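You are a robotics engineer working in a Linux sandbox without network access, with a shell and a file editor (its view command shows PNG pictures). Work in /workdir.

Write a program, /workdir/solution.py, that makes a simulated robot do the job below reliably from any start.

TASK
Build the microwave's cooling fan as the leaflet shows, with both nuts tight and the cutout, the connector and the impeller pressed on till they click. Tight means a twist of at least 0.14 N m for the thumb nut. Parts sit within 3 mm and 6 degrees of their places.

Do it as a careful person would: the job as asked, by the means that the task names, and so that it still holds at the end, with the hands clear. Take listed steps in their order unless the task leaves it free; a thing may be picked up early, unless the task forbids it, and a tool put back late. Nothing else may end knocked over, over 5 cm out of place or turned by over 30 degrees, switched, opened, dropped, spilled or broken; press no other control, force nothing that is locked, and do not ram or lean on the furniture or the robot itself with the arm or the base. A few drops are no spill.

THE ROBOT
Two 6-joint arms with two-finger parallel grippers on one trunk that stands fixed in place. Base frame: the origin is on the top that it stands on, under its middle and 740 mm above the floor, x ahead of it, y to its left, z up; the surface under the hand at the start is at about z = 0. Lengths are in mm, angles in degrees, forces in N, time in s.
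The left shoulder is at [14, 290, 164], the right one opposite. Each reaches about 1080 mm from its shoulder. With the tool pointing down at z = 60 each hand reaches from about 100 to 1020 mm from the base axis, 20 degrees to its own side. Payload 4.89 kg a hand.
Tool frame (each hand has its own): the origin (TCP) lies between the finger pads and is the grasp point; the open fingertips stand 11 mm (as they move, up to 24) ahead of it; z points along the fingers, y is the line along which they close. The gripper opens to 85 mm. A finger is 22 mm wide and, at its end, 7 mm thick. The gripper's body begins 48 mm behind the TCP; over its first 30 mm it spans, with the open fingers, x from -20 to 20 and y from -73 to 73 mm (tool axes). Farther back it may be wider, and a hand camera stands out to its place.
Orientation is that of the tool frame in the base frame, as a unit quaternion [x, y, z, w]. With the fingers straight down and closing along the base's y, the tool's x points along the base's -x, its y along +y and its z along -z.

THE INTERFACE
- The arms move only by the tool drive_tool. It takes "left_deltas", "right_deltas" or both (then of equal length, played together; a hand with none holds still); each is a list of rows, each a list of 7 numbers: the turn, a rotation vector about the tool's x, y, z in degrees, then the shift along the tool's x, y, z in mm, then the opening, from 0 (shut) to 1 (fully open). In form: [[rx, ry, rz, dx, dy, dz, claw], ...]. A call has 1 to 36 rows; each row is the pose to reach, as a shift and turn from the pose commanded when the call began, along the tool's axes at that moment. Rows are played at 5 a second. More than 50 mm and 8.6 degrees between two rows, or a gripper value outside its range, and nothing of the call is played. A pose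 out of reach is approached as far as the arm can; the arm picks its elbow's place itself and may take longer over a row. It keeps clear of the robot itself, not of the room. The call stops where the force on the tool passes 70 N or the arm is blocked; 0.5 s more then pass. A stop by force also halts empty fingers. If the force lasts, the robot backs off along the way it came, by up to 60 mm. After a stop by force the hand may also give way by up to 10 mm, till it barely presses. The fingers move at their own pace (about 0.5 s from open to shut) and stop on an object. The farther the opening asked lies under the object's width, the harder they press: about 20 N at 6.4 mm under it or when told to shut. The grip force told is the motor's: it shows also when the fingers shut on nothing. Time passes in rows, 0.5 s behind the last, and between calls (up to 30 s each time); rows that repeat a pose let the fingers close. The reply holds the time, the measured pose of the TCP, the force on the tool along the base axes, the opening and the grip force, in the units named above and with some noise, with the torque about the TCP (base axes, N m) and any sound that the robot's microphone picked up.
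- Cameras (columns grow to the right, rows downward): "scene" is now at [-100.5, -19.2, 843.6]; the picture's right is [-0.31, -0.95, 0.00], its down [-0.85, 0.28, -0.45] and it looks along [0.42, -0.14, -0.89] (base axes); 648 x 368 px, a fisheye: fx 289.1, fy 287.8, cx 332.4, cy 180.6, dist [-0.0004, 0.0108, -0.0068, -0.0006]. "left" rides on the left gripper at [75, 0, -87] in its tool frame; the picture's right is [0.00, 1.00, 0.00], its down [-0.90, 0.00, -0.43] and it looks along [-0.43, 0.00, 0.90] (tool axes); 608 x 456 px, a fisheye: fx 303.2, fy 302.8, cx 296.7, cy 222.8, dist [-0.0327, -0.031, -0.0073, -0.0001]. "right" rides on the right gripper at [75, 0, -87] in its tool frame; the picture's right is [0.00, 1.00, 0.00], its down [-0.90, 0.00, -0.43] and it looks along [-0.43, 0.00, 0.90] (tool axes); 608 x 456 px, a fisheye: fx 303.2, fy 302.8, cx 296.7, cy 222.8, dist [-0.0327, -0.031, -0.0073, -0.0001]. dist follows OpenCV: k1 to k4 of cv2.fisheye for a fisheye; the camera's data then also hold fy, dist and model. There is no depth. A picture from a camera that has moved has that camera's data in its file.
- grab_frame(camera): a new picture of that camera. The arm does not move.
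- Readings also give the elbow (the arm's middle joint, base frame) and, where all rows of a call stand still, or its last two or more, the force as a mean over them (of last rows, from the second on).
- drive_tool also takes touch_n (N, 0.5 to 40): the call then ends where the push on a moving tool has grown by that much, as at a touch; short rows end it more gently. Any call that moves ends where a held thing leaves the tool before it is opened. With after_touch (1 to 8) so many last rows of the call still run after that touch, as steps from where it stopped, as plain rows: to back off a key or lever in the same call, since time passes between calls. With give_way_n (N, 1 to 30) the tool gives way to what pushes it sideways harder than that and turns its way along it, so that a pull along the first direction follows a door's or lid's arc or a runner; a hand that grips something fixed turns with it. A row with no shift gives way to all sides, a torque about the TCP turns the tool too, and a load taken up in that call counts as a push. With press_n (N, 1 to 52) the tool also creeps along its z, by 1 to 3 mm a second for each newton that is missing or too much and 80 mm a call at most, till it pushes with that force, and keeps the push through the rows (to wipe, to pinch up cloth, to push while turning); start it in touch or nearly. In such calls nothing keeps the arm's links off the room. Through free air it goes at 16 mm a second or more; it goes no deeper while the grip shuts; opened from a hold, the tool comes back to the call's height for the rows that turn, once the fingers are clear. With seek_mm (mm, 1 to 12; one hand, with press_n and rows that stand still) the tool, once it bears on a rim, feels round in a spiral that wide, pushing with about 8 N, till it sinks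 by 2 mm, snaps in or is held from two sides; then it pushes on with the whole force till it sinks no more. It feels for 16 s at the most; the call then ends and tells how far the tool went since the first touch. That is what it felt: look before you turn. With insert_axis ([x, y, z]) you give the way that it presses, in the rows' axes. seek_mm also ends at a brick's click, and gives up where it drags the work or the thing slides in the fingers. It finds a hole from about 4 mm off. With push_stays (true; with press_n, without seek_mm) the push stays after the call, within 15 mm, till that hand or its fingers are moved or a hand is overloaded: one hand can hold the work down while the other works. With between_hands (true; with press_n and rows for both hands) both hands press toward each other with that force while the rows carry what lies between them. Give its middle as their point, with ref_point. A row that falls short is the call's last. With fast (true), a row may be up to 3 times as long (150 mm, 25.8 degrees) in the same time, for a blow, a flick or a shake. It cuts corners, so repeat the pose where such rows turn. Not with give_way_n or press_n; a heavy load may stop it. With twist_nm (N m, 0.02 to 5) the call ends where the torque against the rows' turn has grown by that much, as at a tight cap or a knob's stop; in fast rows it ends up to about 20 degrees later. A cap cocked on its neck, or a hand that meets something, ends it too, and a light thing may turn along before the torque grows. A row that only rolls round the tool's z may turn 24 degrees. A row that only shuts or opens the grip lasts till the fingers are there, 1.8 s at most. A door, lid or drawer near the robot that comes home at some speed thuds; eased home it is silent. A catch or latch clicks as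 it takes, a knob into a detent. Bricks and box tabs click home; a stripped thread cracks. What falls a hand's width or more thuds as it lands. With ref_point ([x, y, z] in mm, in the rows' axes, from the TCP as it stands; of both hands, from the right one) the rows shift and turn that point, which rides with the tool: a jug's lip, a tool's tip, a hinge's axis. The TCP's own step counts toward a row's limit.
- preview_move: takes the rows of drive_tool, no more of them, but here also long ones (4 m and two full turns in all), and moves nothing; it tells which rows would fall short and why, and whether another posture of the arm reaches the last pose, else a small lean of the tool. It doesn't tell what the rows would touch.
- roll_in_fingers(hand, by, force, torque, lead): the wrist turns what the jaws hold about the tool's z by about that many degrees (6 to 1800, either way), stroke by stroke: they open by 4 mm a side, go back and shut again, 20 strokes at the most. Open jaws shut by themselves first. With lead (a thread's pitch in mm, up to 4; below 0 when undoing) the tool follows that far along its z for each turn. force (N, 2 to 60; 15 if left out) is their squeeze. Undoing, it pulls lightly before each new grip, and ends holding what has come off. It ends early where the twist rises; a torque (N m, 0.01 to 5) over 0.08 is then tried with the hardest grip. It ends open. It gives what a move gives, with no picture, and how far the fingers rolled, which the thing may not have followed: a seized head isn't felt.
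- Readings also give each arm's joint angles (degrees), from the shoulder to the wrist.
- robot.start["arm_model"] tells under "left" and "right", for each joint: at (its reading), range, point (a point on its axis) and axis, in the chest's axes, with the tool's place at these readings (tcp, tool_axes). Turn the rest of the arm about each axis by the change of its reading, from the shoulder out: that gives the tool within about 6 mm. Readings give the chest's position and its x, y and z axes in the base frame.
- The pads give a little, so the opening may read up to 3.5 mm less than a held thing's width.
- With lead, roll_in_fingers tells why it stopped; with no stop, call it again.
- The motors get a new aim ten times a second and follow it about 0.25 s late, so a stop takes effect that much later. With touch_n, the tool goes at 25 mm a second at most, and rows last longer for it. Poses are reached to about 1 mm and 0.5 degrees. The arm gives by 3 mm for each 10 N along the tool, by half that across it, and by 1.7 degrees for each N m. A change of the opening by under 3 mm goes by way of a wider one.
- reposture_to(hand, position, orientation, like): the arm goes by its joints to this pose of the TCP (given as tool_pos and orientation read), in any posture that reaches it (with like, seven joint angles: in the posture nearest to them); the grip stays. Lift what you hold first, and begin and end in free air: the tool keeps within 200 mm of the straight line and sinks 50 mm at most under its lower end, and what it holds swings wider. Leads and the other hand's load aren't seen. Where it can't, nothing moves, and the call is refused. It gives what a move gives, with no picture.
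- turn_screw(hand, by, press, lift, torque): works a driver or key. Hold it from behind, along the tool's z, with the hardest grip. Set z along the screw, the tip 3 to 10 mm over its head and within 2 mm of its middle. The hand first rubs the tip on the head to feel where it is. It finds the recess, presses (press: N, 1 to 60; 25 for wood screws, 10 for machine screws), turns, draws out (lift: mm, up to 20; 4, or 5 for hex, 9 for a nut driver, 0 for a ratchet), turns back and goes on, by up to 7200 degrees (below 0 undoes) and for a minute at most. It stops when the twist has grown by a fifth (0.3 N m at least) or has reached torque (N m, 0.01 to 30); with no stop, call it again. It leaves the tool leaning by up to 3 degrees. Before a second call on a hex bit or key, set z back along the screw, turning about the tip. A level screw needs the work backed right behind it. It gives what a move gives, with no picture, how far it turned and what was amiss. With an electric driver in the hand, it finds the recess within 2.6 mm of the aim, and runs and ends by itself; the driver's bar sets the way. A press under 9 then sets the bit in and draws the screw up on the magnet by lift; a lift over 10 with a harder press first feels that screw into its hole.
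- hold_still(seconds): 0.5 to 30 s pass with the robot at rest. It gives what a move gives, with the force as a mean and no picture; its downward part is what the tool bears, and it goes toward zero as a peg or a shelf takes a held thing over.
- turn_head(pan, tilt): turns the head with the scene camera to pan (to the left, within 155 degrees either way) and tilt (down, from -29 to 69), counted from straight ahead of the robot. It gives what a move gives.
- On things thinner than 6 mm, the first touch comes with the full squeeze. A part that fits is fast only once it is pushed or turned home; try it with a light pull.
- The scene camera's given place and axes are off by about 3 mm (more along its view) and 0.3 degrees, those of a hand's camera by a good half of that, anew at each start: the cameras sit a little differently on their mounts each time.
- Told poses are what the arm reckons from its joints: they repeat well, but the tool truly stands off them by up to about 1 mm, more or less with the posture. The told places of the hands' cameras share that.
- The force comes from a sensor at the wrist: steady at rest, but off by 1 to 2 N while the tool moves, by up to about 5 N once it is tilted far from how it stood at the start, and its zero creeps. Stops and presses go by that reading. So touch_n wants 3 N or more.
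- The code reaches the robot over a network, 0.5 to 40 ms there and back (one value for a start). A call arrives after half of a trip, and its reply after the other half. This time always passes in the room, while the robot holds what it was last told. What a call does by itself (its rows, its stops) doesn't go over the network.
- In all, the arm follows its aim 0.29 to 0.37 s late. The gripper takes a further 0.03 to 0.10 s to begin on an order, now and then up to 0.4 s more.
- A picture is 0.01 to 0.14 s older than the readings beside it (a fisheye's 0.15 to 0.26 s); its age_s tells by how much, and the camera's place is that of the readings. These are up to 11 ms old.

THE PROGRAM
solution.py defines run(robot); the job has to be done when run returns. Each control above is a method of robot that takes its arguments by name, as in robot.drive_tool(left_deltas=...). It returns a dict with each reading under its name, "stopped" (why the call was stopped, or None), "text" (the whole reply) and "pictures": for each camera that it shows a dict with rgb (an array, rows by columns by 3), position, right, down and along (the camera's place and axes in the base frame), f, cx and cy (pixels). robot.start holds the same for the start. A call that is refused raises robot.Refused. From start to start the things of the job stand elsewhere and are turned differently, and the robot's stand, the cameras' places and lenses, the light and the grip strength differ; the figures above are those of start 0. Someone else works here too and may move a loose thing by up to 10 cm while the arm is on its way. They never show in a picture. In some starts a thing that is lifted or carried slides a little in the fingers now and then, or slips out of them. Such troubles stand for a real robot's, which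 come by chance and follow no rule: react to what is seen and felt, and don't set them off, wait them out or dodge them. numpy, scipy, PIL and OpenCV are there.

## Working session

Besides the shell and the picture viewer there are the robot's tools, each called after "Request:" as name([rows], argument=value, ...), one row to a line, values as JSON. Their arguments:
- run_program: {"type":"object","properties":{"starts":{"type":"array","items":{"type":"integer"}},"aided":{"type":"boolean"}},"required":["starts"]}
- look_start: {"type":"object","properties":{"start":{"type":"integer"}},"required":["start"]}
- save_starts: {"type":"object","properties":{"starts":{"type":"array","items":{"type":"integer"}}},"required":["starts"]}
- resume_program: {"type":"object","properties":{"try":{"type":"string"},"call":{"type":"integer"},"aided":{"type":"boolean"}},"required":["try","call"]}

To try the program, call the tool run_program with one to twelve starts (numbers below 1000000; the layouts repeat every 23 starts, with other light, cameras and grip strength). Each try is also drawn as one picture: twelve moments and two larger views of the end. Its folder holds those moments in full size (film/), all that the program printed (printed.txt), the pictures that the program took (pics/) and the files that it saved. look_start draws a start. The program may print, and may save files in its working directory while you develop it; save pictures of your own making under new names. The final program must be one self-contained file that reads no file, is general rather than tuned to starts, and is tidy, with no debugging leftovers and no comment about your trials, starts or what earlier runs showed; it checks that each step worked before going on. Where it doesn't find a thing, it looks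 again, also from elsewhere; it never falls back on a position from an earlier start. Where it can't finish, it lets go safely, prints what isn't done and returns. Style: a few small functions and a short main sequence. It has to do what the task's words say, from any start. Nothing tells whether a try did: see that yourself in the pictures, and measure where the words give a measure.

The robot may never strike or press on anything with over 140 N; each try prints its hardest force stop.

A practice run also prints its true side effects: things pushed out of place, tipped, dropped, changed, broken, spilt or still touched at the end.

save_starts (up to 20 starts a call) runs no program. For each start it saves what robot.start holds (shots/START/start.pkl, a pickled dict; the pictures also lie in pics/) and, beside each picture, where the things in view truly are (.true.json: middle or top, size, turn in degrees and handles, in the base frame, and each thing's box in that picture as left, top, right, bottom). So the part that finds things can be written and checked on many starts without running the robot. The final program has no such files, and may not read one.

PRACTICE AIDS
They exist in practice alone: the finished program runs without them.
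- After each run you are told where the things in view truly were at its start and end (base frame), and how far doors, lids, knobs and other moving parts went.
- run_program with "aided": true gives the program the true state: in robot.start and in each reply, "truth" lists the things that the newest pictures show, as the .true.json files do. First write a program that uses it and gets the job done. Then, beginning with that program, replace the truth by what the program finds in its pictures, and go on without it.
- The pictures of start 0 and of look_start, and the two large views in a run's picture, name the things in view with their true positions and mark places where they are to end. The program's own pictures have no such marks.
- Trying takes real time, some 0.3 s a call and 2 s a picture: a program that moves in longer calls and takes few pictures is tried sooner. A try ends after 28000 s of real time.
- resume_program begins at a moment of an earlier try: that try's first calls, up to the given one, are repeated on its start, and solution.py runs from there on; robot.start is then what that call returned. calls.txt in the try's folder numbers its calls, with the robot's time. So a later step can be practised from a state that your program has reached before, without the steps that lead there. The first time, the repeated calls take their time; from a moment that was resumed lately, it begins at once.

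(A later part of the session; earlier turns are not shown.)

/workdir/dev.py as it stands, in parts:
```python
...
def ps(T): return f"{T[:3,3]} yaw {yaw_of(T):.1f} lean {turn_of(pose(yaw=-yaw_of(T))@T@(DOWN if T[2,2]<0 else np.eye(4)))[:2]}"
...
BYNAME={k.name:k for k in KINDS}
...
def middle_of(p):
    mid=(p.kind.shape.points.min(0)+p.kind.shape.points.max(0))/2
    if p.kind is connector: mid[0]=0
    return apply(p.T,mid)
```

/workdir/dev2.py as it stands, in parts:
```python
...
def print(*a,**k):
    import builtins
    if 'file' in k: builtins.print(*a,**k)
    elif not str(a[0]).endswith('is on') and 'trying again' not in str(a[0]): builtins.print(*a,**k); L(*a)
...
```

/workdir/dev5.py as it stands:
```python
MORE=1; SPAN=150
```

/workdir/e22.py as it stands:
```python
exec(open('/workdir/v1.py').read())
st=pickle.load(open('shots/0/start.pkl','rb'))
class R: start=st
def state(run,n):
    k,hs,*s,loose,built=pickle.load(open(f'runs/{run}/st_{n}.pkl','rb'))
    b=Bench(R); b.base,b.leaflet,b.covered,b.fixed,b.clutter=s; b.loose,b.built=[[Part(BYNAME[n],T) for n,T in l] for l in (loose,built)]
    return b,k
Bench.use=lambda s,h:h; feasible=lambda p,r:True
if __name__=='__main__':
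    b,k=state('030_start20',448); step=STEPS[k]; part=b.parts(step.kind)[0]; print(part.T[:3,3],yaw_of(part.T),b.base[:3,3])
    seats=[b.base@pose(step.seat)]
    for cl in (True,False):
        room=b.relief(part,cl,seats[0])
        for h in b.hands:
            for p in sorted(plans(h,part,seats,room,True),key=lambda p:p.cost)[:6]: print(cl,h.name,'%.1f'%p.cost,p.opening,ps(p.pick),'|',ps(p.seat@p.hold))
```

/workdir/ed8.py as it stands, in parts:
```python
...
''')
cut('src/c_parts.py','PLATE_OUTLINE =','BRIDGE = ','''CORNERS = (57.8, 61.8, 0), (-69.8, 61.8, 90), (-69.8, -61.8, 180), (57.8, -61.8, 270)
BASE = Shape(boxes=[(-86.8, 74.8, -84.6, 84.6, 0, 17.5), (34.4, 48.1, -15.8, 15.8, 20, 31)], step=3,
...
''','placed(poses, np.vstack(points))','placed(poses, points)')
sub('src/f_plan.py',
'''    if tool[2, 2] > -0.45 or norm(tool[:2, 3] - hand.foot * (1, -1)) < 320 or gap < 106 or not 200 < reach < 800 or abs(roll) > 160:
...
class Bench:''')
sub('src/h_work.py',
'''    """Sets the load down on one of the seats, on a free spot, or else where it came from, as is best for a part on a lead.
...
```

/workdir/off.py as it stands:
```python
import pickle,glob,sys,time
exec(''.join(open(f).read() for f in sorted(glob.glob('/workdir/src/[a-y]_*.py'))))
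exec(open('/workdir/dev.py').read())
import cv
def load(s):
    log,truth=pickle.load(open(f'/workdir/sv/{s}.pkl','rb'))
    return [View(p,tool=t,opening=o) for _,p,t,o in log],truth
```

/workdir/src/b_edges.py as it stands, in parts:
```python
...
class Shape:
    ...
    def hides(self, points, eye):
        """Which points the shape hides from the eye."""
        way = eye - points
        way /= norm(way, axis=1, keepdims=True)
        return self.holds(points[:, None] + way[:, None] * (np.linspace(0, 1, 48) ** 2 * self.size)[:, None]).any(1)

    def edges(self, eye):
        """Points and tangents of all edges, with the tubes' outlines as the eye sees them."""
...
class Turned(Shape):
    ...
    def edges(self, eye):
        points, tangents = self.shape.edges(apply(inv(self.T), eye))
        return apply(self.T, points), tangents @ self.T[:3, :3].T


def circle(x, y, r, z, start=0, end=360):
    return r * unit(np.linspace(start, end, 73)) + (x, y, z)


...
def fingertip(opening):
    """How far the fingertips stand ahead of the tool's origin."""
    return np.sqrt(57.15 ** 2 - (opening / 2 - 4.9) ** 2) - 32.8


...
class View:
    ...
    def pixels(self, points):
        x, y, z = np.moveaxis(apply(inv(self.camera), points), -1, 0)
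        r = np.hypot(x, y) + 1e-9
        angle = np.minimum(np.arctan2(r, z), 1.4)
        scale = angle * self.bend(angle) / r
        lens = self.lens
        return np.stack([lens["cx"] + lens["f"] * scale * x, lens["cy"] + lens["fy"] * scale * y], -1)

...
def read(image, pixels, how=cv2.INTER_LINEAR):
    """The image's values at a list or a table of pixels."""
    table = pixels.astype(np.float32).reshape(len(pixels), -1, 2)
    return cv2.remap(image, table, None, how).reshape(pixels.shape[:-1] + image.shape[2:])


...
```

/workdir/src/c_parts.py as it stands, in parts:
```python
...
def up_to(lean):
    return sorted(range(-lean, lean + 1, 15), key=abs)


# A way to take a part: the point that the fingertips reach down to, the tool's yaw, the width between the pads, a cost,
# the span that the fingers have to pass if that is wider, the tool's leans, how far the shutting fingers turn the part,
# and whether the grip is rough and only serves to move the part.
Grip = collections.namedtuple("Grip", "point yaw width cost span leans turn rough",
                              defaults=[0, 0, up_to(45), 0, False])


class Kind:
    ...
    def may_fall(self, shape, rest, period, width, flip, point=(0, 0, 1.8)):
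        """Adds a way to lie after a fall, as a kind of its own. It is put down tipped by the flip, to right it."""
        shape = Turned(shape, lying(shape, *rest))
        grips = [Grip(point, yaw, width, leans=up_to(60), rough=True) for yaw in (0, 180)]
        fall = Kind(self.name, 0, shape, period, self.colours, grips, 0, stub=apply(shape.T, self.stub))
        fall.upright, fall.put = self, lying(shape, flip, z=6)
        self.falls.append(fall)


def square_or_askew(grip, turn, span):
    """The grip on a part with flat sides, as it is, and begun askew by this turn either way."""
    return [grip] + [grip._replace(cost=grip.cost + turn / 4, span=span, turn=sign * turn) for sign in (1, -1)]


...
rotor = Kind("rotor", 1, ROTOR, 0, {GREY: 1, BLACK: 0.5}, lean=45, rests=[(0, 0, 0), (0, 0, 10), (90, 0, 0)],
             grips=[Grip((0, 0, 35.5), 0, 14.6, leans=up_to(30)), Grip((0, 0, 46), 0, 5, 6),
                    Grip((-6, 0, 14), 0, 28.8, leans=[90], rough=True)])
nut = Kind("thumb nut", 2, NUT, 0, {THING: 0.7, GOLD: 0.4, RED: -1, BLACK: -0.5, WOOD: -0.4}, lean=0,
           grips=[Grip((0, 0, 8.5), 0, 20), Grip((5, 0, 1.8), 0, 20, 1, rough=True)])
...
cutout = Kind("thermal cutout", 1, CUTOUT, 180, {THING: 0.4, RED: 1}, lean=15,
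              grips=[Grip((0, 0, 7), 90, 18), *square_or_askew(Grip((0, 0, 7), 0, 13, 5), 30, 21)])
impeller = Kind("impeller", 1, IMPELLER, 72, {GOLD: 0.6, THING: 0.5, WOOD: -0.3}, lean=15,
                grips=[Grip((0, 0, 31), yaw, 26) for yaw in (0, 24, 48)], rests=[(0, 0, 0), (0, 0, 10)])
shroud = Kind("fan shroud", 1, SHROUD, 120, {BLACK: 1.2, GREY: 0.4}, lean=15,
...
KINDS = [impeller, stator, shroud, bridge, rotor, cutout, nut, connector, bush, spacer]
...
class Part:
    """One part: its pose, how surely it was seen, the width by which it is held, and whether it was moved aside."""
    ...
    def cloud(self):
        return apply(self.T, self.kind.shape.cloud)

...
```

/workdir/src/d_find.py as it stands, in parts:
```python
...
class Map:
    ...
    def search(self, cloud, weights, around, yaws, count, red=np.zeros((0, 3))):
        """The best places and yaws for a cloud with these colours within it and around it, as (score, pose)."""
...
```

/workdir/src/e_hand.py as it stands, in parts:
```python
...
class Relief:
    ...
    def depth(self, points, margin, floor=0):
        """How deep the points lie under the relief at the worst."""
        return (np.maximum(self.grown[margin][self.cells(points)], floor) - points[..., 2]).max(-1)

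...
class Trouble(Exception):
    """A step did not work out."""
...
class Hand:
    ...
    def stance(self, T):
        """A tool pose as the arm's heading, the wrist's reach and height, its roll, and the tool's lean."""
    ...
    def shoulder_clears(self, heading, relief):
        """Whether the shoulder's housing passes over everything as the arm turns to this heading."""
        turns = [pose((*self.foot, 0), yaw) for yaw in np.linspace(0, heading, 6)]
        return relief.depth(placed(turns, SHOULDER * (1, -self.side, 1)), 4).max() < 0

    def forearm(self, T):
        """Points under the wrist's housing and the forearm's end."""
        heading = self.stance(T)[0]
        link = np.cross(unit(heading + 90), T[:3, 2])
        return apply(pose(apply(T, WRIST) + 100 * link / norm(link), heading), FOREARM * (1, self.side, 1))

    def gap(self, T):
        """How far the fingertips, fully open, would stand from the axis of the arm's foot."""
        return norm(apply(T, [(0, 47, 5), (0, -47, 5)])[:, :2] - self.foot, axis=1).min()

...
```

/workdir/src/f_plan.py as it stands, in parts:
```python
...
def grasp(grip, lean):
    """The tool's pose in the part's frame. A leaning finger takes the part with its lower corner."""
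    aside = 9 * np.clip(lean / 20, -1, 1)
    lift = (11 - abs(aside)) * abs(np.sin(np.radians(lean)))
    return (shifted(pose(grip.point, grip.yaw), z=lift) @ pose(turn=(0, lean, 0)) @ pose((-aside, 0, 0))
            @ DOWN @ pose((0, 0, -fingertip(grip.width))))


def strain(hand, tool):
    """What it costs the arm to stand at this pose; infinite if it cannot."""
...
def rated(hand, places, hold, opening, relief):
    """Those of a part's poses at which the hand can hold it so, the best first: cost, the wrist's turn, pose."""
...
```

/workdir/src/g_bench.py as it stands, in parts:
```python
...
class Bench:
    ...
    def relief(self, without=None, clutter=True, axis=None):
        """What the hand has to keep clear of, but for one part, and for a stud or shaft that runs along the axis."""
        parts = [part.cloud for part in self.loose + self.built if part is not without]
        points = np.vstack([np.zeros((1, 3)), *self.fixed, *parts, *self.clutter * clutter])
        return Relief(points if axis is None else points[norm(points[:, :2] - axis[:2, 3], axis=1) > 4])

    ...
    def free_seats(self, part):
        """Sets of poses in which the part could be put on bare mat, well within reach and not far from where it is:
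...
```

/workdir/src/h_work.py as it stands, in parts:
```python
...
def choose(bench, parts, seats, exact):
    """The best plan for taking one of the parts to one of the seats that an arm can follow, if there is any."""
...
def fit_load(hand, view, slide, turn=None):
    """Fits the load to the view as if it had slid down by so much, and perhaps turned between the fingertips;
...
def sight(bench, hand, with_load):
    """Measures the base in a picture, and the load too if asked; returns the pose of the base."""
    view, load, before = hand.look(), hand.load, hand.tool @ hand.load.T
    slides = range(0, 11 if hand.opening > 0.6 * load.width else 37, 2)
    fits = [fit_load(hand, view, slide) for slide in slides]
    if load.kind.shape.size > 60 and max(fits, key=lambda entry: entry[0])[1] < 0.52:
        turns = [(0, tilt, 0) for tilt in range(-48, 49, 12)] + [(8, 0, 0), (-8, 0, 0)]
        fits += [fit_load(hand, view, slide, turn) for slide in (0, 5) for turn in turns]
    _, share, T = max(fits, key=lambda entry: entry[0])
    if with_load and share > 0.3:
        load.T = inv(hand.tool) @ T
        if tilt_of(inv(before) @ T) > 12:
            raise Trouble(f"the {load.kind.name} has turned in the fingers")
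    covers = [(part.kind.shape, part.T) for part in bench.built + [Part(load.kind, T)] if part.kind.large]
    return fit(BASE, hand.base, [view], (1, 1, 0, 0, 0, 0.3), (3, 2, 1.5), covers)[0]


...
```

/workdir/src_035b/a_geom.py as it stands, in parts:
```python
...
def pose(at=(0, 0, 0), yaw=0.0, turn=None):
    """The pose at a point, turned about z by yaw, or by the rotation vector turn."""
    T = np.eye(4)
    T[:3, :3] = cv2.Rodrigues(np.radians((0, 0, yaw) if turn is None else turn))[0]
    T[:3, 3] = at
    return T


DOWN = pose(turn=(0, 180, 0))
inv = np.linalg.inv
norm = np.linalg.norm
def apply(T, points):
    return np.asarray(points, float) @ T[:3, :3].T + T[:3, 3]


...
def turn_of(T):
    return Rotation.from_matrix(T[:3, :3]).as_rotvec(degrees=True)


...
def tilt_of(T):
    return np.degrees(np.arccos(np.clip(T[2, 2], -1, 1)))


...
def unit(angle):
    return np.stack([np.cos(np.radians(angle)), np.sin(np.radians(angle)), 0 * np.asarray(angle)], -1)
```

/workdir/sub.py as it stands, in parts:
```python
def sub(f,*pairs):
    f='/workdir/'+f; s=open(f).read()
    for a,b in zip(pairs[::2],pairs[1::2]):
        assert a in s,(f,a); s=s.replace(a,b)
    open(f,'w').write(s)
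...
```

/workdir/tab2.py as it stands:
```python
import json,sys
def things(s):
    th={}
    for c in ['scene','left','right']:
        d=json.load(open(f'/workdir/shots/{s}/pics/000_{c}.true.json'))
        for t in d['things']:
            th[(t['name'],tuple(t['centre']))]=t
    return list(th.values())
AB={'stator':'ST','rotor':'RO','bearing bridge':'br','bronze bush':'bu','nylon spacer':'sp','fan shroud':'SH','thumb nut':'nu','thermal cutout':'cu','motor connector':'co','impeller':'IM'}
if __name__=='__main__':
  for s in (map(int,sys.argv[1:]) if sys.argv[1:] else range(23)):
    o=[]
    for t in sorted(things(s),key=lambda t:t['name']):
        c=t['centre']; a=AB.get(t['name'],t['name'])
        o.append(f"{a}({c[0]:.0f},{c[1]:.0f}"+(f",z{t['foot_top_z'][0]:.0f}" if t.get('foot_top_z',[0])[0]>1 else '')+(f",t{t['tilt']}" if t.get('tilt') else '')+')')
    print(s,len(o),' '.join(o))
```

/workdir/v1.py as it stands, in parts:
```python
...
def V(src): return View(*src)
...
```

```bash
cd /workdir && cat > e31.py <<'E'
import glob,re,collections,numpy as np
d=collections.defaultdict(list)
for f in sorted(glob.glob('runs/03[1256]_start*/log.txt')):
    kind=None;first=False
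    for l in open(f):
        m=re.search(r'plan \S+ (\w+)',l)
        if m and m.group(1)!='none': kind=m.group(1);first=True
        m=re.search(r'sight d \[(.*?)\] \[(.*?)\] sh (\S+) .*true-est \[(.*?)\] tilt (\d+)(?: dyaw (\S+))?',l)
        if m and first:
            first=False
            te=np.array(m.group(4).split(),float)
            d[kind].append((float(m.group(3)),f[5:-8],l.split()[0],m.group(1),m.group(2),te,int(m.group(5)),m.group(6)))
for k,v in d.items():
    v.sort(key=lambda e:e[0]); s=[e[0] for e in v]
    print(k,len(v),np.percentile(s,[0,3,10,50,90]).round(2))
    for e in v:
        if np.linalg.norm(e[5][:2])>3 or abs(e[5][2])>2.5 or e[6]>4 or (e[7] and abs(float(e[7]))>3 ) or e[0]<.33: print('    ',e[0],e[1],e[2],'d',re.sub(' +',' ',e[3]),'|',re.sub(' +',' ',e[4]),'te',e[5],e[6],e[7])
E
python3 e31.py | cut -c1-150 | head -90
```

```text
bridge 73 [0.22 0.45 0.55 0.62 0.66]
     0.22 036_start126 99 d 0. 0. 0. | -0. 0. 0. te [-0.6  1.2  1.4] 29 -9
     0.34 035_start96 135 d  0.5 -0.3 -0.  | -0. -0.3 0.  te [-0.6  0.2 -0.9] 1 9
bush 70 [0.5  0.5  0.57 0.66 0.73]
     0.65 036_start131 342 d -2.6 -0.6 5.8 | -0. -0.2 0.  te [-1.5 -1.   4.8] 3 None
spacer 151 [0.48 0.51 0.55 0.66 0.76]
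     0.49 036_start130 359 d -0.2 0.5 0.  |  0. -0.2 -0.  te [ 1.8 -1.   0.5] 179 None
     0.61 032_start66 228 d -1.3 -0.1 5.8 |  0. -0. -0. te [0.6 1.2 5.8] 0 None
     0.78 032_start101 284 d -3.7 0.6 5.1 | -0.1 -0.4 -0.  te [-1.4  0.5  5.7] 1 None
stator 45 [0.52 0.58 0.6  0.67 0.71]
rotor 36 [0.45 0.52 0.53 0.64 0.75]
     0.63 032_start66 205 d -1.6 -0.5 3.6 | 1.8 0.4 0.  te [-0.3  1.9  3.8] 2 None
     0.75 035_start114 201 d -4.9 -0.8 17.5 | -0.1 0.4 -0.  te [-1.  -0.7  3.1] 0 None
nut 60 [0.63 0.64 0.65 0.75 0.81]
connector 29 [0.34 0.41 0.49 0.65 0.81]
     0.34 031_start43 473 d -0.1 0.6 -0.  | -0. 0. 0.1 te [-1.7 -1.2  1.4] 13 0
     0.47 035_start66 497 d  0.5 -0.4 -0.1 |  0. -0.3 0.7 te [-0.7  0.4  0.8] 5 -0
     0.66 032_start66 480 d  1.1 -0.2 -0.2 |  0.1 -0.8 0.  te [ 1.5 -0.5  0.5] 5 -0
cutout 27 [0.54 0.55 0.58 0.75 0.88]
impeller 27 [0.6  0.62 0.66 0.7  0.74]
     0.6 032_start104 525 d  0.9 -0.1 0.  | -0. 0.3 0.2 te [-2.6  0.4  0. ] 0 18
     0.63 036_start130 671 d 0.3 0.7 0.  |  0. 0.5 -0.5 te [-0.7 -1.7  0.1] 0 18
     0.65 035_start105 636 d  0.4 -1.2 -0.  | 0.4 0.1 0.1 te [ 0.1 -0.5 -0.3] 1 18
     0.66 031_start97 572 d  0.2 0.5 -0.  | -0.3 0.6 0.2 te [-2.8  0.3 -0. ] 1 18
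     0.66 036_start120 529 d -0.1 0.6 0.  | -0.3 -0.2 0.3 te [-2.9  1.3 -0.6] 1 18
     0.66 036_start137 542 d -0.9 1.1 -0.  | -0.3 0.1 -0.1 te [0.3 0.7 0.1] 0 18
     0.67 036_start126 600 d  0. 0.5 -0.  | -0.1 -0.2 -0.1 te [-2.7  0.  -0.5] 0 18
     0.68 031_start92 519 d  0.5 -0.4 -0.  | -0.4 0.2 0.2 te [-0.6 -1.2 -0.4] 1 18
     0.68 035_start110 647 d  0.2 -0.1 -0.  | -0.2 0.2 0.7 te [-1.2 -2.   0.2] 1 18
     0.69 035_start96 818 d -0.2 -0.1 -0.  | 0.2 0.1 0.  te [-2.8  1.1 -0.4] 0 18
     0.69 036_start131 567 d  0.2 -0.3 0.  | -0.2 0.2 0.2 te [ 1.4  1.1 -0.9] 0 18
     0.7 032_start94 552 d  0.3 -0.1 -0.  | -0.4 -0.2 -0.1 te [-1.9  2.5  0.2] 0 17
     0.7 035_start113 544 d  0.1 0.6 -0.  | -0.4 0.3 0.2 te [ 1.1 -0.4  0.5] 0 18
     0.7 036_start125 479 d -0.3 0.7 -0.  | -0.5 -0. -0.2 te [-1.5 -2.7  0.2] 1 18
     0.71 031_start103 598 d -0.1 0.6 -0.  | -0.2 0.3 -0.1 te [-2.3  2.8  0. ] 1 19
     0.71 032_start100 516 d -0.5 -0.7 -0.  |  0.2 0.2 -0.2 te [-1.6  3.  -0.1] 0 18
     0.71 032_start106 478 d  0.7 -1.3 -0.  |  0.2 0. -0.2 te [ 1.5  2.1 -0.2] 1 17
     0.71 032_start99 614 d  1.2 -0. 0.  | -0.2 0.5 -2.  te [-2.5  1.9 -0.7] 1 18
     0.71 036_start118 545 d 0.1 0.1 0.  | -0.4 -0.3 0.3 te [ 0.  -0.  -0.4] 1 18
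     0.73 031_start95 545 d -0.2 0.3 -0.  | -0.1 0.4 0.3 te [1.7 0.6 0.9] 1 18
     0.73 032_start101 526 d -0.2 -0.3 0.  |  0.3 0.2 -0.2 te [-3.8 -0.4  0.1] 1 18
     0.73 035_start66 562 d  0.1 0. -0.  | -0.2 0. -0.  te [-0.1 -0.5  0.6] 0 18
     0.73 036_start115 507 d -0.2 -0.1 -0.  | -0.3 -0.2 -0.1 te [-0.9 -1.5 -0. ] 0 18
     0.74 031_start102 485 d  0.3 0.2 -0.  | -0.2 -0.1 0.1 te [-0.5 -1.6  0. ] 0 18
     0.74 036_start132 591 d  0.3 -0.7 -0.  | -0.2 0.4 0.5 te [-2.4 -1.1  0.3] 1 18
     0.75 035_start93 525 d  0.8 -0. -0.  | -0.2 -0.1 0.  te [-0.2 -1.8  0. ] 1 18
     0.76 032_start98 465 d -0.1 0.3 -0.1 |  0.1 -0.3 0.2 te [-0.1 -1.6  0. ] 0 18
shroud 28 [0.3  0.59 0.71 0.75 0.79]
     0.3 036_start126 621 d 1.1 0.7 0.4 | -0.3 0.3 -0.6 te [ 8.7 -0.4  0.8] 0 -7
     0.71 032_start104 546 d -1.4 2.5 0.8 | -0.8 -0.1 -0.1 te [8.4 6.  1.3] 1 -0
     0.72 031_start102 508 d 0.4 1.7 0.7 | -0.7 0.1 0.2 te [ 0.7 11.   0.3] 0 0
     0.72 031_start95 568 d  0.5 -2.9 1.3 |  1.3 0.1 -1.1 te [  1.  -10.9  -0.1] 1 -0
     0.72 036_start125 500 d -0.3 2.6 0.8 | -0.8 0.7 -0.1 te [-0.7  9.6  0.8] 1 -0
     0.72 036_start137 563 d  1.2 -1.6 0.8 | 0.8 0.5 0.2 te [  1.1 -11.9  -0.4] 1 1
     0.73 031_start97 595 d -0.5 3.1 1.1 | -1. 0. 0.1 te [ 0.1  9.3 -0.1] 1 -0
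     0.73 035_start66 583 d -0.5 1.8 0.4 | -0.3 0.1 0.1 te [-0.8  9.7  1. ] 1 -0
     0.73 036_start120 550 d -0.8 2.2 0.7 | -0.6 0.3 -1.  te [-0.2  9.8 -0. ] 1 -0
     0.74 035_start93 546 d 0.1 1.2 0.5 | -0.4 0.2 -0.4 te [-8.7  5.1  0.6] 1 0
     0.75 032_start100 537 d 1.1 0.5 0.4 | -0.3 0.5 -0.5 te [-0.1 11.9 -0. ] 1 1
     0.75 032_start99 635 d 1.3 2.2 0.9 | -0.8 0.3 0.1 te [ 0.7 10.5 -0.6] 0 0
     0.75 036_start115 528 d 0.3 1.4 0.5 | -0.5 0.7 0.3 te [-10.1   5.3  -0.3] 1 0
     0.75 036_start130 692 d 0.8 0.6 0.6 | -0.6 0.2 -0.5 te [10.8 -5.6  0.3] 1 -0
     0.76 031_start92 542 d -1. 1.7 1.  | -0.9 -0.1 -1.5 te [-9.9  5.5  0.6] 1 0
     0.76 032_start94 593 d -0.1 -3.1 1.  | 1. 0.3 0.4 te [-8.6 -4.7  0.1] 1 -0
     0.77 036_start118 566 d -1. -1.6 0.9 |  0.8 -0.1 0.5 te [ -0.1 -10.1   0.2] 1 -0
     0.77 036_start131 588 d -0.2 -2.4 0.6 |  0.6 0.1 -0.1 te [  1.1 -10.    0.5] 1 0
     0.8 036_start132 612 d 0.1 2.7 0.8 | -0.8 0.2 0.1 te [8.2 6.2 0.7] 1 0
     0.81 031_start103 622 d -1.4 18.8 8.8 | -10. -0.8 0.1 te [ 7.7 -4.8  2.3] 10 1
```

```bash
cd /workdir && cat e25.py | head -30; cat v1.py; python3 w1.py 2>&1 | head -3; cat w1.py
```

```text
exec(open('/workdir/v1.py').read())
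cv2.setNumThreads(1)
class H: pass
def fit_load2(hand, view, slide, turn):
    load = hand.load
    pivot = inv(load.T) @ pose((0, 0, fingertip(hand.opening) - 4))
    start = shifted(hand.tool @ load.T @ pivot @ pose(turn=turn) @ inv(pivot), z=-slide)
    T, share = fit(load.kind.shape, start, [view], (1.5, 1, 1.5, 3, 4, 4 * bool(load.kind.period)), (9, 6, 4, 3, 2, 1.5, 1.5), pivot=pivot)
    return share, T
TURNS=[(0,t,0) for t in range(-48,49,12)]+[(8,0,0),(-8,0,0)]
for f in sorted(glob.glob('runs/02[78]_start*/kept/*_held.pkl')+glob.glob('runs/03*_start*/kept/*_held.pkl')):
    src,name,LT,B,built,tr=pickle.load(open(f,'rb')); k=BYNAME[name]
    if k is not connector: continue
    h=H(); h.tool,h.opening=src[2],src[3]; h.load=Part(k,LT,width=h.opening); v=V(src)
    m,share,T=max((fit_load(h,v,s) for s in range(0,11,2)),key=lambda e:e[0])

    t0=time.time(); s2,T2=max((fit_load2(h,v,s,t) for s in (0,5) for t in TURNS),key=lambda e:e[0])
    t=min([t for t in tr if t['name']==name] or [dict(centre=(0,0,0),tilt=-1)],key=lambda t:norm(np.array(t['centre'])-T[:3,3]))
    print(f[5:-9].replace('/kept',''),name.split()[-1],'%.2f %.2f'%(share,s2),'tilt %.0f %.0f true'%(tilt_of(T),tilt_of(T2)),t['tilt'],(t['centre']-middle_of(Part(k,T))).round(1),(t['centre']-middle_of(Part(k,T2))).round(1),'%.1fs'%(time.time()-t0),flush=True)
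exec(open('/workdir/off.py').read())
def V(src): return View(*src)
def ld(run,pat): return [pickle.load(open(f,'rb')) for f in sorted(glob.glob(f'/workdir/runs/{run}/kept/{pat}'))]
Traceback (most recent call last):
  File "/workdir/w1.py", line 3, in <module>
    h=max(i.shape[0] for i in ims); ims=[np.pad(i,((0,h-i.shape[0]),(0,0),(0,0))) for i in ims]
import cv2,numpy as np,sys
ims=[cv2.imread(f) for f in sys.argv[2:]]
h=max(i.shape[0] for i in ims); ims=[np.pad(i,((0,h-i.shape[0]),(0,0),(0,0))) for i in ims]
n=int(sys.argv[1]); rows=[np.hstack(ims[k:k+n]) for k in range(0,len(ims),n)]; w=max(r.shape[1] for r in rows)
cv2.imwrite('v/w.png',np.vstack([np.pad(r,((0,0),(0,w-r.shape[1]),(0,0))) for r in rows]))
```

```bash
cd /workdir && cat > e32.py <<'E'
exec(open('/workdir/v1.py').read())
cv2.setNumThreads(1)
class H: pass
ims=[]
for f in ['036_start126/kept/0099','036_start126/kept/0107','036_start126/kept/0621','035_start96/kept/0135','031_start103/kept/0622']:
    src,name,LT,B,built,tr=pickle.load(open('runs/'+f+'_held.pkl','rb')); k=BYNAME[name]
    h=H(); h.tool,h.opening=src[2],src[3]; h.load=Part(k,LT,width=h.opening); v=V(src)
    m,share,T=max((fit_load(h,v,s) for s in range(0,11,2)),key=lambda e:e[0])
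    t0=time.time()
    turns=[(0,t,y) for t in range(-48,49,12) for y in (0,9,-9)]+[(8,0,0),(-8,0,0)]
    m2,s2,T2=max((fit_load(h,v,s,t) for s in (0,5) for t in turns),key=lambda e:e[0])
    t=min([t for t in tr if t['name']==name] or [dict(centre=(0,0,0),tilt=-1)],key=lambda t:norm(np.array(t['centre'])-T[:3,3]))
    print(f,name.split()[-1],h.opening,'%.2f %.2f'%(share,s2),'tilt %.0f %.0f true'%(tilt_of(T),tilt_of(T2)),t['tilt'],turn_of(inv(h.tool)@T2@inv(LT)).round(),(t['centre']-middle_of(Part(k,T2))).round(1),'%.1fs'%(time.time()-t0),flush=True)
    im=v.image.clip(0,255).astype(np.uint8).copy()
    eye=apply(inv(T2),v.camera[:3,3]); P,_=k.shape.edges(eye); uv=v.pixels(apply(T2,P[~k.shape.hides(P,eye)]))
    im=cv2.resize(im,None,fx=2,fy=2,interpolation=cv2.INTER_CUBIC)
    for p in uv: cv2.circle(im,tuple((p*2+.5).astype(int).tolist()),1,(0,255,255),-1)
    ims.append(cv2.resize(im[150:850,200:1000],None,fx=.75,fy=.75)[:,:,::-1])
cv2.imwrite('v/w.png',np.vstack([np.hstack(ims[:2]),np.hstack(ims[2:4])]))
E
OMP_NUM_THREADS=1 python3 e32.py | head
```

```text
036_start126/kept/0099 bridge 24.7 0.25 0.67 tilt 0 32 true 29 [  0. -32.   9.] [-0.4 -1.9 -0.1] 2.0s
036_start126/kept/0107 bridge 24.7 0.23 0.31 tilt 1 4 true 49 [-1.  3. 10.] [0.2 6.7 5.3] 1.7s
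036_start126/kept/0621 shroud 4.1 0.30 0.83 tilt 1 1 true 0 [-2.  0.  6.] [ 8.2 -7.1  0.5] 1.8s
035_start96/kept/0135 bridge 24.3 0.34 0.66 tilt 0 4 true 1 [  1.  -4. -10.] [-0.6 -0.3 -0.3] 1.6s
031_start103/kept/0622 shroud 3.2 0.21 0.81 tilt 0 10 true 10 [-10.  -1.   0.] [ 7.7 -4.8  2.3] 1.8s
```

View /workdir/v/w.png

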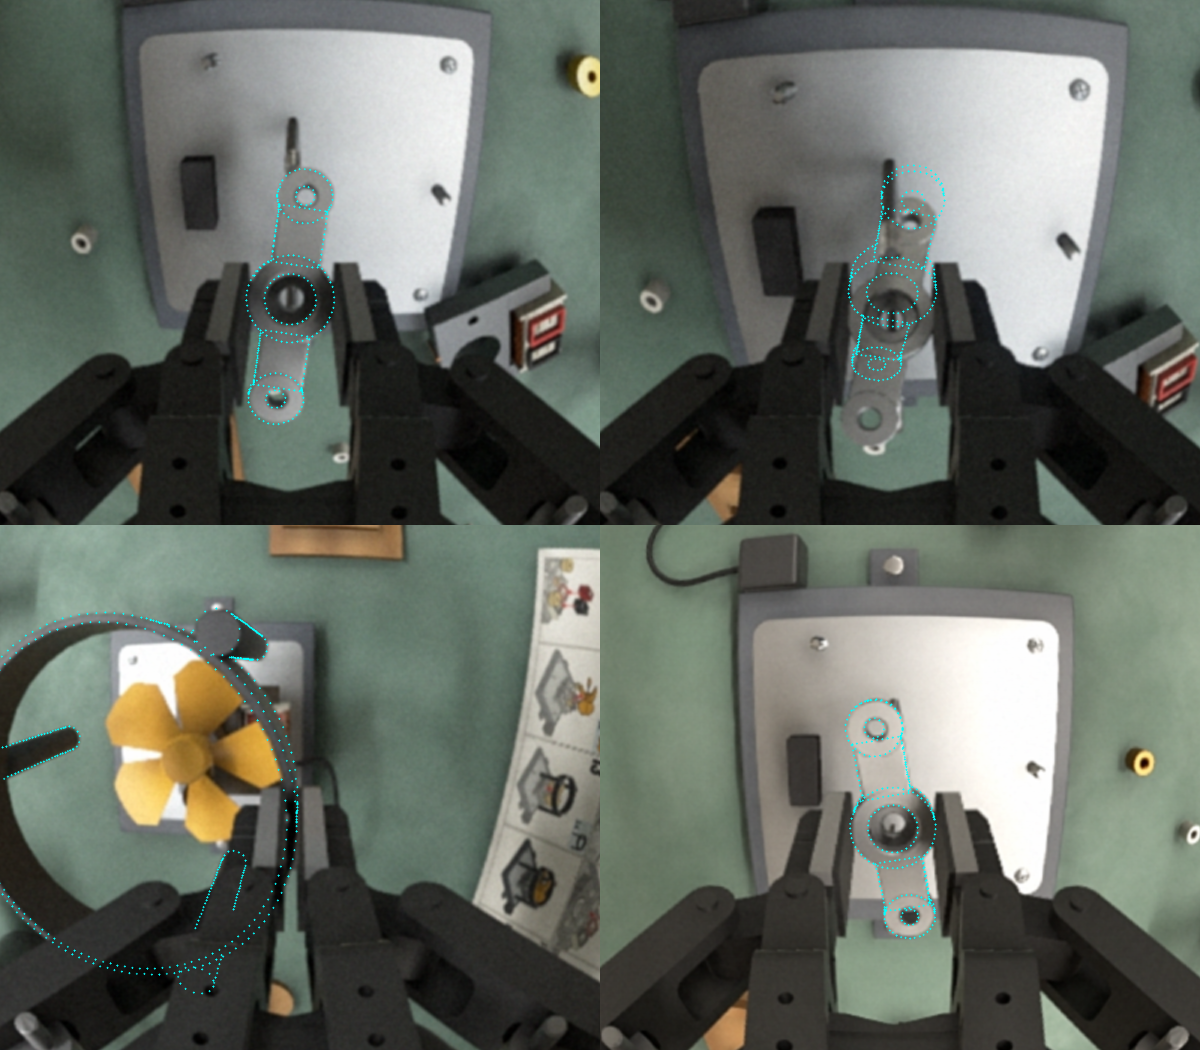

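```bash
cd /workdir && cp -r src src_036 && python3 - <<'E'
from sub import *
sub('src/h_work.py','''    if load.kind.shape.size > 60 and max(fits, key=lambda entry: entry[0])[1] < 0.52:
        turns = [(0, tilt, 0) for tilt in range(-48, 49, 12)] + [(8, 0, 0), (-8, 0, 0)]
        fits += [fit_load(hand, view, slide, turn) for slide in (0, 5) for turn in turns]
    _, share, T = max(fits, key=lambda entry: entry[0])
    if with_load and share > 0.3:
        load.T = inv(hand.tool) @ T
        if tilt_of(inv(before) @ T) > 12:
            raise Trouble(f"the {load.kind.name} has turned in the fingers")
''','''    long = load.kind.shape.size > 60
    if long and max(fits, key=lambda entry: entry[0])[1] < 0.52:
        yaws = (0, 9, -9) if load.kind.period else (0,)
        turns = [(0, tilt, yaw) for tilt in range(-48, 49, 12) for yaw in yaws] + [(8, 0, 0), (-8, 0, 0)]
        fits += [fit_load(hand, view, slide, turn) for slide in (0, 5) for turn in turns]
    _, share, T = max(fits, key=lambda entry: entry[0])
    if with_load and share > 0.33:
        load.T = inv(hand.tool) @ T
    unseen = long and share <= 0.33 and load.kind not in bench.upset
    if unseen or tilt_of(inv(before) @ hand.tool @ load.T) > 12:
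        raise Trouble(f"the {load.kind.name} has turned in the fingers")
''')
E
cat cov.py | head -40; cat e12.py | head -30; cat off.py | head -20
```

```text
exec(open('/workdir/off.py').read())
import tab2
log,_=pickle.load(open('sv/3.pkl','rb')); _,p0,t0,o=log[0]; v0=View(p0,tool=t0,opening=o); M=inv(t0)@v0.told
x,y=np.mgrid[-20:620:5,-760:700:5]; G=np.dstack([x,y,0*x+10.])
def cover(poses):
    tot=np.zeros(x.shape)
    for T in poses:
        v0.camera=T@M; c=v0.camera[:3,3]; way=c-G; st=way[...,2]/norm(way,axis=2); ok=v0.sees(v0.pixels(G))&(st>.68)
        for (px,py,r) in((60,420,76),(60,-420,76),(0,0,40)):
            for f in np.linspace(0,.6,14): ok&=norm((G+f*way)[...,:2]-(px,py),axis=2)>r
        tot+=ok
    return tot
def sets(l): return [down(a,b*s,z,c*s) for s in(1,-1) for a,b,z,c in l]
S=[sets([(330,590,280,100),(420,400,260,0),(420,110,260,0),(220,110,260,10),(270,240,260,100)]),
   sets([(330,600,300,20),(400,300,260,90),(400,40,260,90),(200,60,260,100),(290,280,260,-20)])]
ims=[]
for P in S:
    im=cv2.applyColorMap((cover(P).clip(0,5)*50).astype(np.uint8),cv2.COLORMAP_VIRIDIS); im=cv2.resize(im,None,fx=2.5,fy=2.5,interpolation=0)
    for s in range(23):
        for t in tab2.things(s):
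            if t['name'] in BYNAME: cv2.circle(im,(int((t['centre'][1]+760)/2),int((t['centre'][0]+20)/2)),1,(0,0,255),-1)
    ims.append(im[::-1,::-1])
cv2.imwrite('v/a.png',np.vstack(ims))
exec(open('/workdir/e9.py').read().split("if __name__")[0])
st=pickle.load(open('shots/0/start.pkl','rb'))
class R: start=st
for s in sys.argv[1:]:
    if os.path.exists(f'ds/b{s}.pkl'): x=pickle.load(open(f'ds/b{s}.pkl','rb'))
    else:
        b,tr=one(s); x=(b.base,b.leaflet,b.covered,b.fixed,b.clutter,[(p.kind.name,p.T) for p in b.loose]); pickle.dump(x,open(f'ds/b{s}.pkl','wb'))
    b=Bench(R); b.base,b.leaflet,b.covered,b.fixed,b.clutter=x[:5]; b.loose=[Part(BYNAME[n],T) for n,T in x[5]]; o=f'{s}:'
    Bench.use=lambda s,h:h; feasible=lambda p,r:True
    for step in STEPS:
        parts=[p for p in b.loose if p.kind is step.kind]
        if not parts: continue
        for p in b.loose:
            if step is STEPS[0] and gap_between(p,apply(b.base,STATOR.cloud))<16: o+=f' CLEAR {p.kind.name}'
        p=choose(b,parts,[b.base@pose(step.seat)],True); tag=''
        if not p:
            tag='ASIDE'; p=next(filter(None,(choose(b,[q],b.free_seats(q)[0],False) for q in parts)),None)
        if not p: o+=f' NONE {step.name}{parts[0].middle.round()}'; b.loose.remove(parts[0])
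        else:
            b.loose.remove(p.part); tl=lambda T:tilt_of(T@DOWN)
            if tag or p.cost>22 or tl(p.seat@p.hold)>20: o+=f' |{tag} {step.kind.name.split()[-1]}({p.pick[0,3]:.0f},{p.pick[1,3]:.0f}) c{p.cost:.0f} t{tl(p.pick):.0f}/{tl(p.seat@p.hold):.0f}'
        b.built.append(Part(step.kind,b.base@pose(step.seat)))
    print(o,flush=True)
import pickle,glob,sys,time
exec(''.join(open(f).read() for f in sorted(glob.glob('/workdir/src/[a-y]_*.py'))))
exec(open('/workdir/dev.py').read())
import cv
def load(s):
    log,truth=pickle.load(open(f'/workdir/sv/{s}.pkl','rb'))
    return [View(p,tool=t,opening=o) for _,p,t,o in log],truth
```

```bash
cd /workdir && cat > e33.py <<'E'
exec(open('/workdir/e22.py').read().split("if __name__")[0])
cv2.setNumThreads(1)
b,k=state('036_start134',190); b.clutter=[]; b.covered=np.zeros((1,3))
sel=sys.argv[1:]
def ways():
    for kind in KINDS:
        if kind.name.split()[-1] not in sel: continue
        if kind is rotor: yield 'rotor lying',kind,kind.rests[2],360
        yield kind.name,kind,kind.rests[0],kind.period
        for i,f in enumerate(kind.falls): yield f'{kind.name}#{i}',f,f.rests[0],f.period
for name,kind,rest,period in ways():
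    o=f'{name:20s}'
    for r in (92,100,110,125,145,170,200,240):
        s=''
        for yaw in range(0,period or 1,30 if period<=180 else 45):
            T=pose(np.r_[b.hands[0].foot,0]+r*unit(-45),yaw-45)@rest; p=Part(kind,T); b.loose=[p]
            if norm(p.cloud[:,:2]-b.hands[0].foot,axis=1).min()<74: s+='.'; continue
            ok=any(choose(b,[p],seats,False) for seats in b.free_seats(p))
            s+='+' if ok else 'X'
        o+=f' {r}:{s}'
    print(o,flush=True)
E
(OMP_NUM_THREADS=1 timeout 500 python3 e33.py rotor spacer bush bridge > o1.txt 2>&1 & OMP_NUM_THREADS=1 timeout 500 python3 e33.py nut cutout > o2.txt 2>&1; wait); head -30 o1.txt o2.txt
```

```text
==> o1.txt <==
bearing bridge       92:X..... 100:X+...+ 110:+++.++ 125:++++++ 145:++++++ 170:++++++ 200:++++++ 240:++++++
bearing bridge#0     92:...X.. 100:..XXX. 110:.+XXX+ 125:++XXX+ 145:+++X++ 170:++++++ 200:++++++ 240:++++++
rotor lying          92:..X...X. 100:.XXX.XXX 110:.XXX.XXX 125:XXXXXXXX 145:XXXXXXXX 170:XXXXXXXX 200:X+++X+++ 240:X+++++++
rotor                92:+ 100:+ 110:+ 125:+ 145:+ 170:+ 200:+ 240:+
bronze bush          92:+ 100:+ 110:+ 125:+ 145:+ 170:+ 200:+ 240:+
bronze bush#0        92:+XXXXX 100:+XXXXX 110:++XXX+ 125:++XXX+ 145:+++X++ 170:++++++ 200:++++++ 240:++++++
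nylon spacer         92:+ 100:+ 110:+ 125:+ 145:+ 170:+ 200:+ 240:+
nylon spacer#0       92:+XXXXX 100:+XXXXX 110:++XXX+ 125:++XXX+ 145:+++X++ 170:++++++ 200:++++++ 240:++++++

==> o2.txt <==
thermal cutout       92:++X+X+ 100:++X+X+ 110:++X+X+ 125:++++++ 145:++++++ 170:++++++ 200:++++++ 240:++++++
thermal cutout#0     92:+XXXXXXX 100:+XXXXXXX 110:+XXXXXXX 125:++XXXXX+ 145:++XXXXX+ 170:+++XXX++ 200:++++++++ 240:++++++++
thermal cutout#1     92:+XXXXXXX 100:+XXXXXXX 110:+XXXXXXX 125:++XXXXX+ 145:++XXXXX+ 170:+++XXX++ 200:++++++++ 240:++++++++
thermal cutout#2     92:+XXXXX 100:+XXXXX 110:++XXX+ 125:++XXX+ 145:+++X++ 170:++++++ 200:++++++ 240:++++++
thumb nut            92:+ 100:+ 110:+ 125:+ 145:+ 170:+ 200:+ 240:+
thumb nut#0          92:+XXXXXXX 100:+XXXXXXX 110:+XXXXXXX 125:++XXXXX+ 145:++XXXXX+ 170:+++XXX++ 200:++++++++ 240:++++++++
thumb nut#1          92:+XXXXXXX 100:+XXXXXXX 110:+XXXXXXX 125:++XXXXX+ 145:++XXXXX+ 170:+++XXX++ 200:++++++++ 240:++++++++
thumb nut#2          92:+ 100:+ 110:+ 125:+ 145:+ 170:+ 200:+ 240:+
```

```bash
cd /workdir && cat > e34.py <<'E'
exec(open('/workdir/e22.py').read().split("if __name__")[0])
b,k=state('036_start134',190); b.clutter=[]; b.covered=np.zeros((1,3)); h=b.hands[0]
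T=pose(np.r_[h.foot,0]+170*unit(-45),-45)@rotor.rests[2]; p=Part(rotor,T); b.loose=[p]; print(ps(T),p.middle)
seats=b.free_seats(p); print([len(s) for s in seats],ps(seats[0][0]))
room=b.relief(p,False,seats[0][0])
for g in rotor.grips:
  for lean in g.leans:
    hold=grasp(g,lean); 
    for sp in rotor.spins:
        t=T@sp@hold
        if t[2,2]<-.7: print(g.point,lean,t[:3,3].round(),h.stance(t).round(),strain(h,t),h.gap(t).round(),room.room([t],g.width+13),h.shoulder_clears(h.stance(t)[0],room),room.depth(h.forearm(t),14).round(),len(rated(h,[s@q for s in seats[0] for q in rotor.spins],hold,g.width+7,room)))
E
OMP_NUM_THREADS=1 python3 e34.py | head -30
```

```text
[153.34 326.66  14.37] yaw -45.0 lean [ 0. 90.] [180.21 299.79  14.37]
[1, 1] [300. 180.   0.] yaw -0.0 lean [0. 0.]
(0, 0, 46) -45 [204. 276.  25.] [-24. 350. 196. -21.   0.  45.  -0.] 9.208756224883475 205.0 [0] True -215.0 15
(0, 0, 46) 45 [204. 276.  25.] [-24. 350. 196. 159.   0. -45.   0.] 10.591243775116524 205.0 [0] True -215.0 19
(-6, 0, 14) 90 [180. 318.  27.] [ 38. 201. 198.  97.  45.  -0.  -0.] 14.829837882788798 159.0 [0] True -218.0 0
(-6, 0, 14) 90 [177. 315.  30.] [ 35. 154. 239. 100.  30.  -0.   0.] inf 161.0 [0] True -239.0 0
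(-6, 0, 14) 90 [174. 312.  31.] [ 29. 107. 265. 106.  15.  -0.   0.] inf 163.0 [8] True -240.0 0
(-6, 0, 14) 90 [171. 309.  32.] [ 13.  83. 274. 122.   0.  -0.   0.] inf 164.0 [8] True -224.0 0
(-6, 0, 14) 90 [168. 306.  31.] [-17. 107. 265. 152. -15.  -0.   0.] inf 163.0 [8] True -203.0 0
(-6, 0, 14) 90 [165. 303.  30.] [-44. 154. 239. 179. -30.  -0.   0.] inf 161.0 [0] True -188.0 0
(-6, 0, 14) 90 [162. 300.  27.] [ -61.  201.  198. -164.  -45.   -0.   -0.] inf 159.0 [0] True -174.0 0
```

```bash
cd /workdir && awk '/===== the rotor/{f=1} /===== the upper left/{f=0} f' runs/036_start125/log.txt | cut -c1-170 | head -20; grep -n "aside" src_032/f_plan.py; python3 - <<'E'
from sub import *
sub('src/c_parts.py','''# the span that the fingers have to pass if that is wider, the tool's leans, how far the shutting fingers turn the part,
# and whether the grip is rough and only serves to move the part.
Grip = collections.namedtuple("Grip", "point yaw width cost span leans turn rough",
                              defaults=[0, 0, up_to(45), 0, False])
''','''# the span that the fingers have to pass if that is wider, the tool's leans, its roll about its own axis, how far the
# shutting fingers turn the part, and whether the grip is rough and only serves to move the part.
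Grip = collections.namedtuple("Grip", "point yaw width cost span leans roll turn rough",
                              defaults=[0, 0, up_to(45), 0, 0, False])
''','''        grips = [Grip(point, yaw, width, leans=up_to(60), rough=True) for yaw in (0, 180)]
''','''        length = np.ptp(shape.points[:, 0])
        sides = [Grip(point, yaw, width) for yaw in (0, 180)] + [Grip((0, 0, 1.8), yaw, length, 9) for yaw in (90, -90)]
        grips = [grip._replace(leans=up_to(60), rough=True)
                 for side in sides for grip in square_or_askew(side, 30, round(np.hypot(width, length)))]
''','''             grips=[Grip((0, 0, 35.5), 0, 14.6, leans=up_to(30)), Grip((0, 0, 46), 0, 5, 6),
                    Grip((-6, 0, 14), 0, 28.8, leans=[90], rough=True)])
''','''             grips=[Grip((0, 0, 35.5), 0, 14.6, leans=up_to(30))]
             + [Grip((lean / 11, 0, 46), 0, 5, 6, leans=[lean]) for lean in up_to(45)]
             + [Grip((x, 0, z), 0, 28.8, leans=[lean], roll=roll, rough=True)
                for x, z, lean in ((-6, 14, 90), (-6, 14, 120), (0, 16, 60)) for roll in (0, 180)]
             + [Grip((8.5, 0, 14), 0, 16.2, 6, leans=[90], roll=roll, rough=True) for roll in (90, -90)])
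''')
sub('src/f_plan.py','@ DOWN @ pose((0, 0, -fingertip(grip.width))))','@ DOWN @ pose((0, 0, -fingertip(grip.width)), grip.roll))')
E
(OMP_NUM_THREADS=1 timeout 500 python3 e33.py rotor spacer bush bridge > o1.txt 2>&1 & OMP_NUM_THREADS=1 timeout 500 python3 e33.py nut cutout > o2.txt 2>&1; wait); head -30 o1.txt o2.txt
```

```text
 184   322 ===== the rotor
 185   322 plan 0s rotor 29.4 left w 5 18 [262.1 337.4  25.3] y-31 t45.8 | [292.1  -9.2  93. ] y-75 t45.0
 192   332 seen rotor [203.  372.8  14. ] y-31 t86.9 d [ 1.9 -1.2 -1.5] sh 0.52 0.60 true-est [-2.6  0.6 -1.1] tilt 90
 195   336 shut 4.8 [263.3 336.9  28.7] y-31 t41.7
 200   344 sight d [0.9 0.4 0.2] [-0.  -0.2 -0. ] sh 0.55 base [0.3 0.6] true-est [-0.1 -2.  -2.1] tilt 4
 203   348 lower [ 0.2 -0.9  2.4]
 207   352 confirm True 0.59 [-0.3 -0.5] true-est [-0.9 -0.3 -0. ] tilt 0
8:    aside = 7 * np.clip(lean / 30, -1, 1)
9:    lift = (11 - abs(aside)) * abs(np.sin(np.radians(lean)))
10:    return (shifted(pose(grip.point, grip.yaw), z=lift) @ pose(turn=(0, lean, 0)) @ pose((-aside, 0, 0))
==> o1.txt <==
bearing bridge       92:X..... 100:X+...+ 110:+++.++ 125:++++++ 145:++++++ 170:++++++ 200:++++++ 240:++++++
bearing bridge#0     92:...+.. 100:..+++. 110:.+++++ 125:++++++ 145:++++++ 170:++++++ 200:++++++ 240:++++++
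rotor lying          92:..+...+. 100:.X+X.X+X 110:.+++.+++ 125:++++X+++ 145:++++++++ 170:++++++++ 200:++++++++ 240:++++++++
rotor                92:+ 100:+ 110:+ 125:+ 145:+ 170:+ 200:+ 240:+
bronze bush          92:+ 100:+ 110:+ 125:+ 145:+ 170:+ 200:+ 240:+
bronze bush#0        92:++++++ 100:++++++ 110:++++++ 125:++++++ 145:++++++ 170:++++++ 200:++++++ 240:++++++
nylon spacer         92:+ 100:+ 110:+ 125:+ 145:+ 170:+ 200:+ 240:+
nylon spacer#0       92:++++++ 100:++++++ 110:++++++ 125:++++++ 145:++++++ 170:++++++ 200:++++++ 240:++++++

==> o2.txt <==
thermal cutout       92:++X+X+ 100:++X+X+ 110:++X+X+ 125:++++++ 145:++++++ 170:++++++ 200:++++++ 240:++++++
thermal cutout#0     92:+X+XXX+X 100:++++X+++ 110:++++X+++ 125:++++X+++ 145:++++++++ 170:++++++++ 200:++++++++ 240:++++++++
thermal cutout#1     92:+X+XXX+X 100:++++X+++ 110:++++X+++ 125:++++X+++ 145:++++++++ 170:++++++++ 200:++++++++ 240:++++++++
thermal cutout#2     92:++++++ 100:++++++ 110:++++++ 125:++++++ 145:++++++ 170:++++++ 200:++++++ 240:++++++
thumb nut            92:+ 100:+ 110:+ 125:+ 145:+ 170:+ 200:+ 240:+
thumb nut#0          92:+++XXX++ 100:++++X+++ 110:++++X+++ 125:++++X+++ 145:++++++++ 170:++++++++ 200:++++++++ 240:++++++++
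thumb nut#1          92:+X+XXX+X 100:++++X+++ 110:++++X+++ 125:++++X+++ 145:++++++++ 170:++++++++ 200:++++++++ 240:++++++++
thumb nut#2          92:+ 100:+ 110:+ 125:+ 145:+ 170:+ 200:+ 240:+
```

```bash
cd /workdir && sed -i 's/for r in (92,100,110,125,145,170,200,240):/for r in eval(os.environ.get("RR","(92,100,110,125,145,170,200,240)")):/; s/for yaw in range(0,period or 1,30 if period<=180 else 45):/for yaw in range(0,period or 1,30 if period<=180 or len(sel)<3 else 45):/' e33.py && (OMP_NUM_THREADS=1 RR="(100,115,130,150,175,200)" timeout 500 python3 e33.py connector > o1.txt 2>&1 & OMP_NUM_THREADS=1 RR="(130,150,175,200,240)" timeout 500 python3 e33.py stator impeller shroud > o2.txt 2>&1; wait); head -30 o1.txt o2.txt; python3 - <<'E'
import tab2,numpy as np,collections
d=collections.defaultdict(list)
for s in range(23):
    for t in tab2.things(s):
        c=np.array(t['centre'][:2]); d[t['name']].append(int(min(np.linalg.norm(c-(60,420)),np.linalg.norm(c-(60,-420)))))
for k,v in d.items(): print(k,sorted(v)[:8])
E
```

```text
==> o1.txt <==
motor connector      100:++XXX+++XXX+ 115:++XXX+++XXX+ 130:+++X+++++X++ 150:++++++++++++ 175:++++++++++++ 200:++++++++++++
motor connector#0    100:+++++XXX++++ 115:++++++X+++++ 130:++++++X+++++ 150:++++++++++++ 175:++++++++++++ 200:++++++++++++
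motor connector#1    100:+++++XXX++++ 115:++++++X+++++ 130:++++++X+++++ 150:++++++++++++ 175:++++++++++++ 200:++++++++++++
motor connector#2    100:+++++XXX++++ 115:++++++X+++++ 130:++++++X+++++ 150:++++++++++++ 175:++++++++++++ 200:++++++++++++
motor connector#3    100:+++++XXX++++ 115:++++++X+++++ 130:++++++X+++++ 150:++++++++++++ 175:++++++++++++ 200:++++++++++++

==> o2.txt <==
impeller             130:+++ 150:+++ 175:+++ 200:+++ 240:+++
stator               130:+.+++++. 150:++++++++ 175:++++++++ 200:++++++++ 240:++++++++
fan shroud           130:.... 150:++++ 175:++++ 200:++++ 240:++++
stator [174, 235, 235, 272, 290, 305, 317, 324]
rotor [131, 175, 180, 184, 185, 196, 214, 215]
bearing bridge [121, 125, 135, 145, 145, 160, 172, 209]
bronze bush [126, 175, 178, 190, 199, 209, 210, 211]
nylon spacer [122, 139, 157, 173, 182, 211, 216, 216]
fan shroud [183, 186, 190, 194, 211, 223, 223, 228]
thumb nut [144, 166, 173, 177, 184, 191, 207, 207]
thermal cutout [113, 116, 127, 132, 133, 142, 150, 247]
motor connector [193, 203, 269, 276, 280, 313, 327, 327]
impeller [167, 208, 211, 253, 264, 266, 317, 326]
motor rest [447, 447, 447, 459]
leaflet [545, 605, 606, 608, 626, 627, 628, 643]
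motor lead [308, 371, 401, 419]
peg stand [266]
```

```bash
cd /workdir && python3 - <<'E'
from sub import *
sub('src/c_parts.py','''              grips=[Grip((0, 0, 7), 90, 18), *square_or_askew(Grip((0, 0, 7), 0, 13, 5), 30, 21)])
''','''              grips=[Grip((0, 0, 7), 90, 18), *square_or_askew(Grip((0, 0, 7), 0, 13, 5), 30, 21)]
              + [Grip((0, 0, 7), yaw, 18, 15, 22, rough=True) for yaw in (60, 120)])
''')
E
cp runs/036_start134/st_190.pkl runs/036_start134/st_204.pkl; echo "036_start134 204" > resume.txt; echo 'MORE=1; SPAN=260' > dev5.py; ./mk.sh dev.py dev2.py dev5.py
```

```text
(no output)
```

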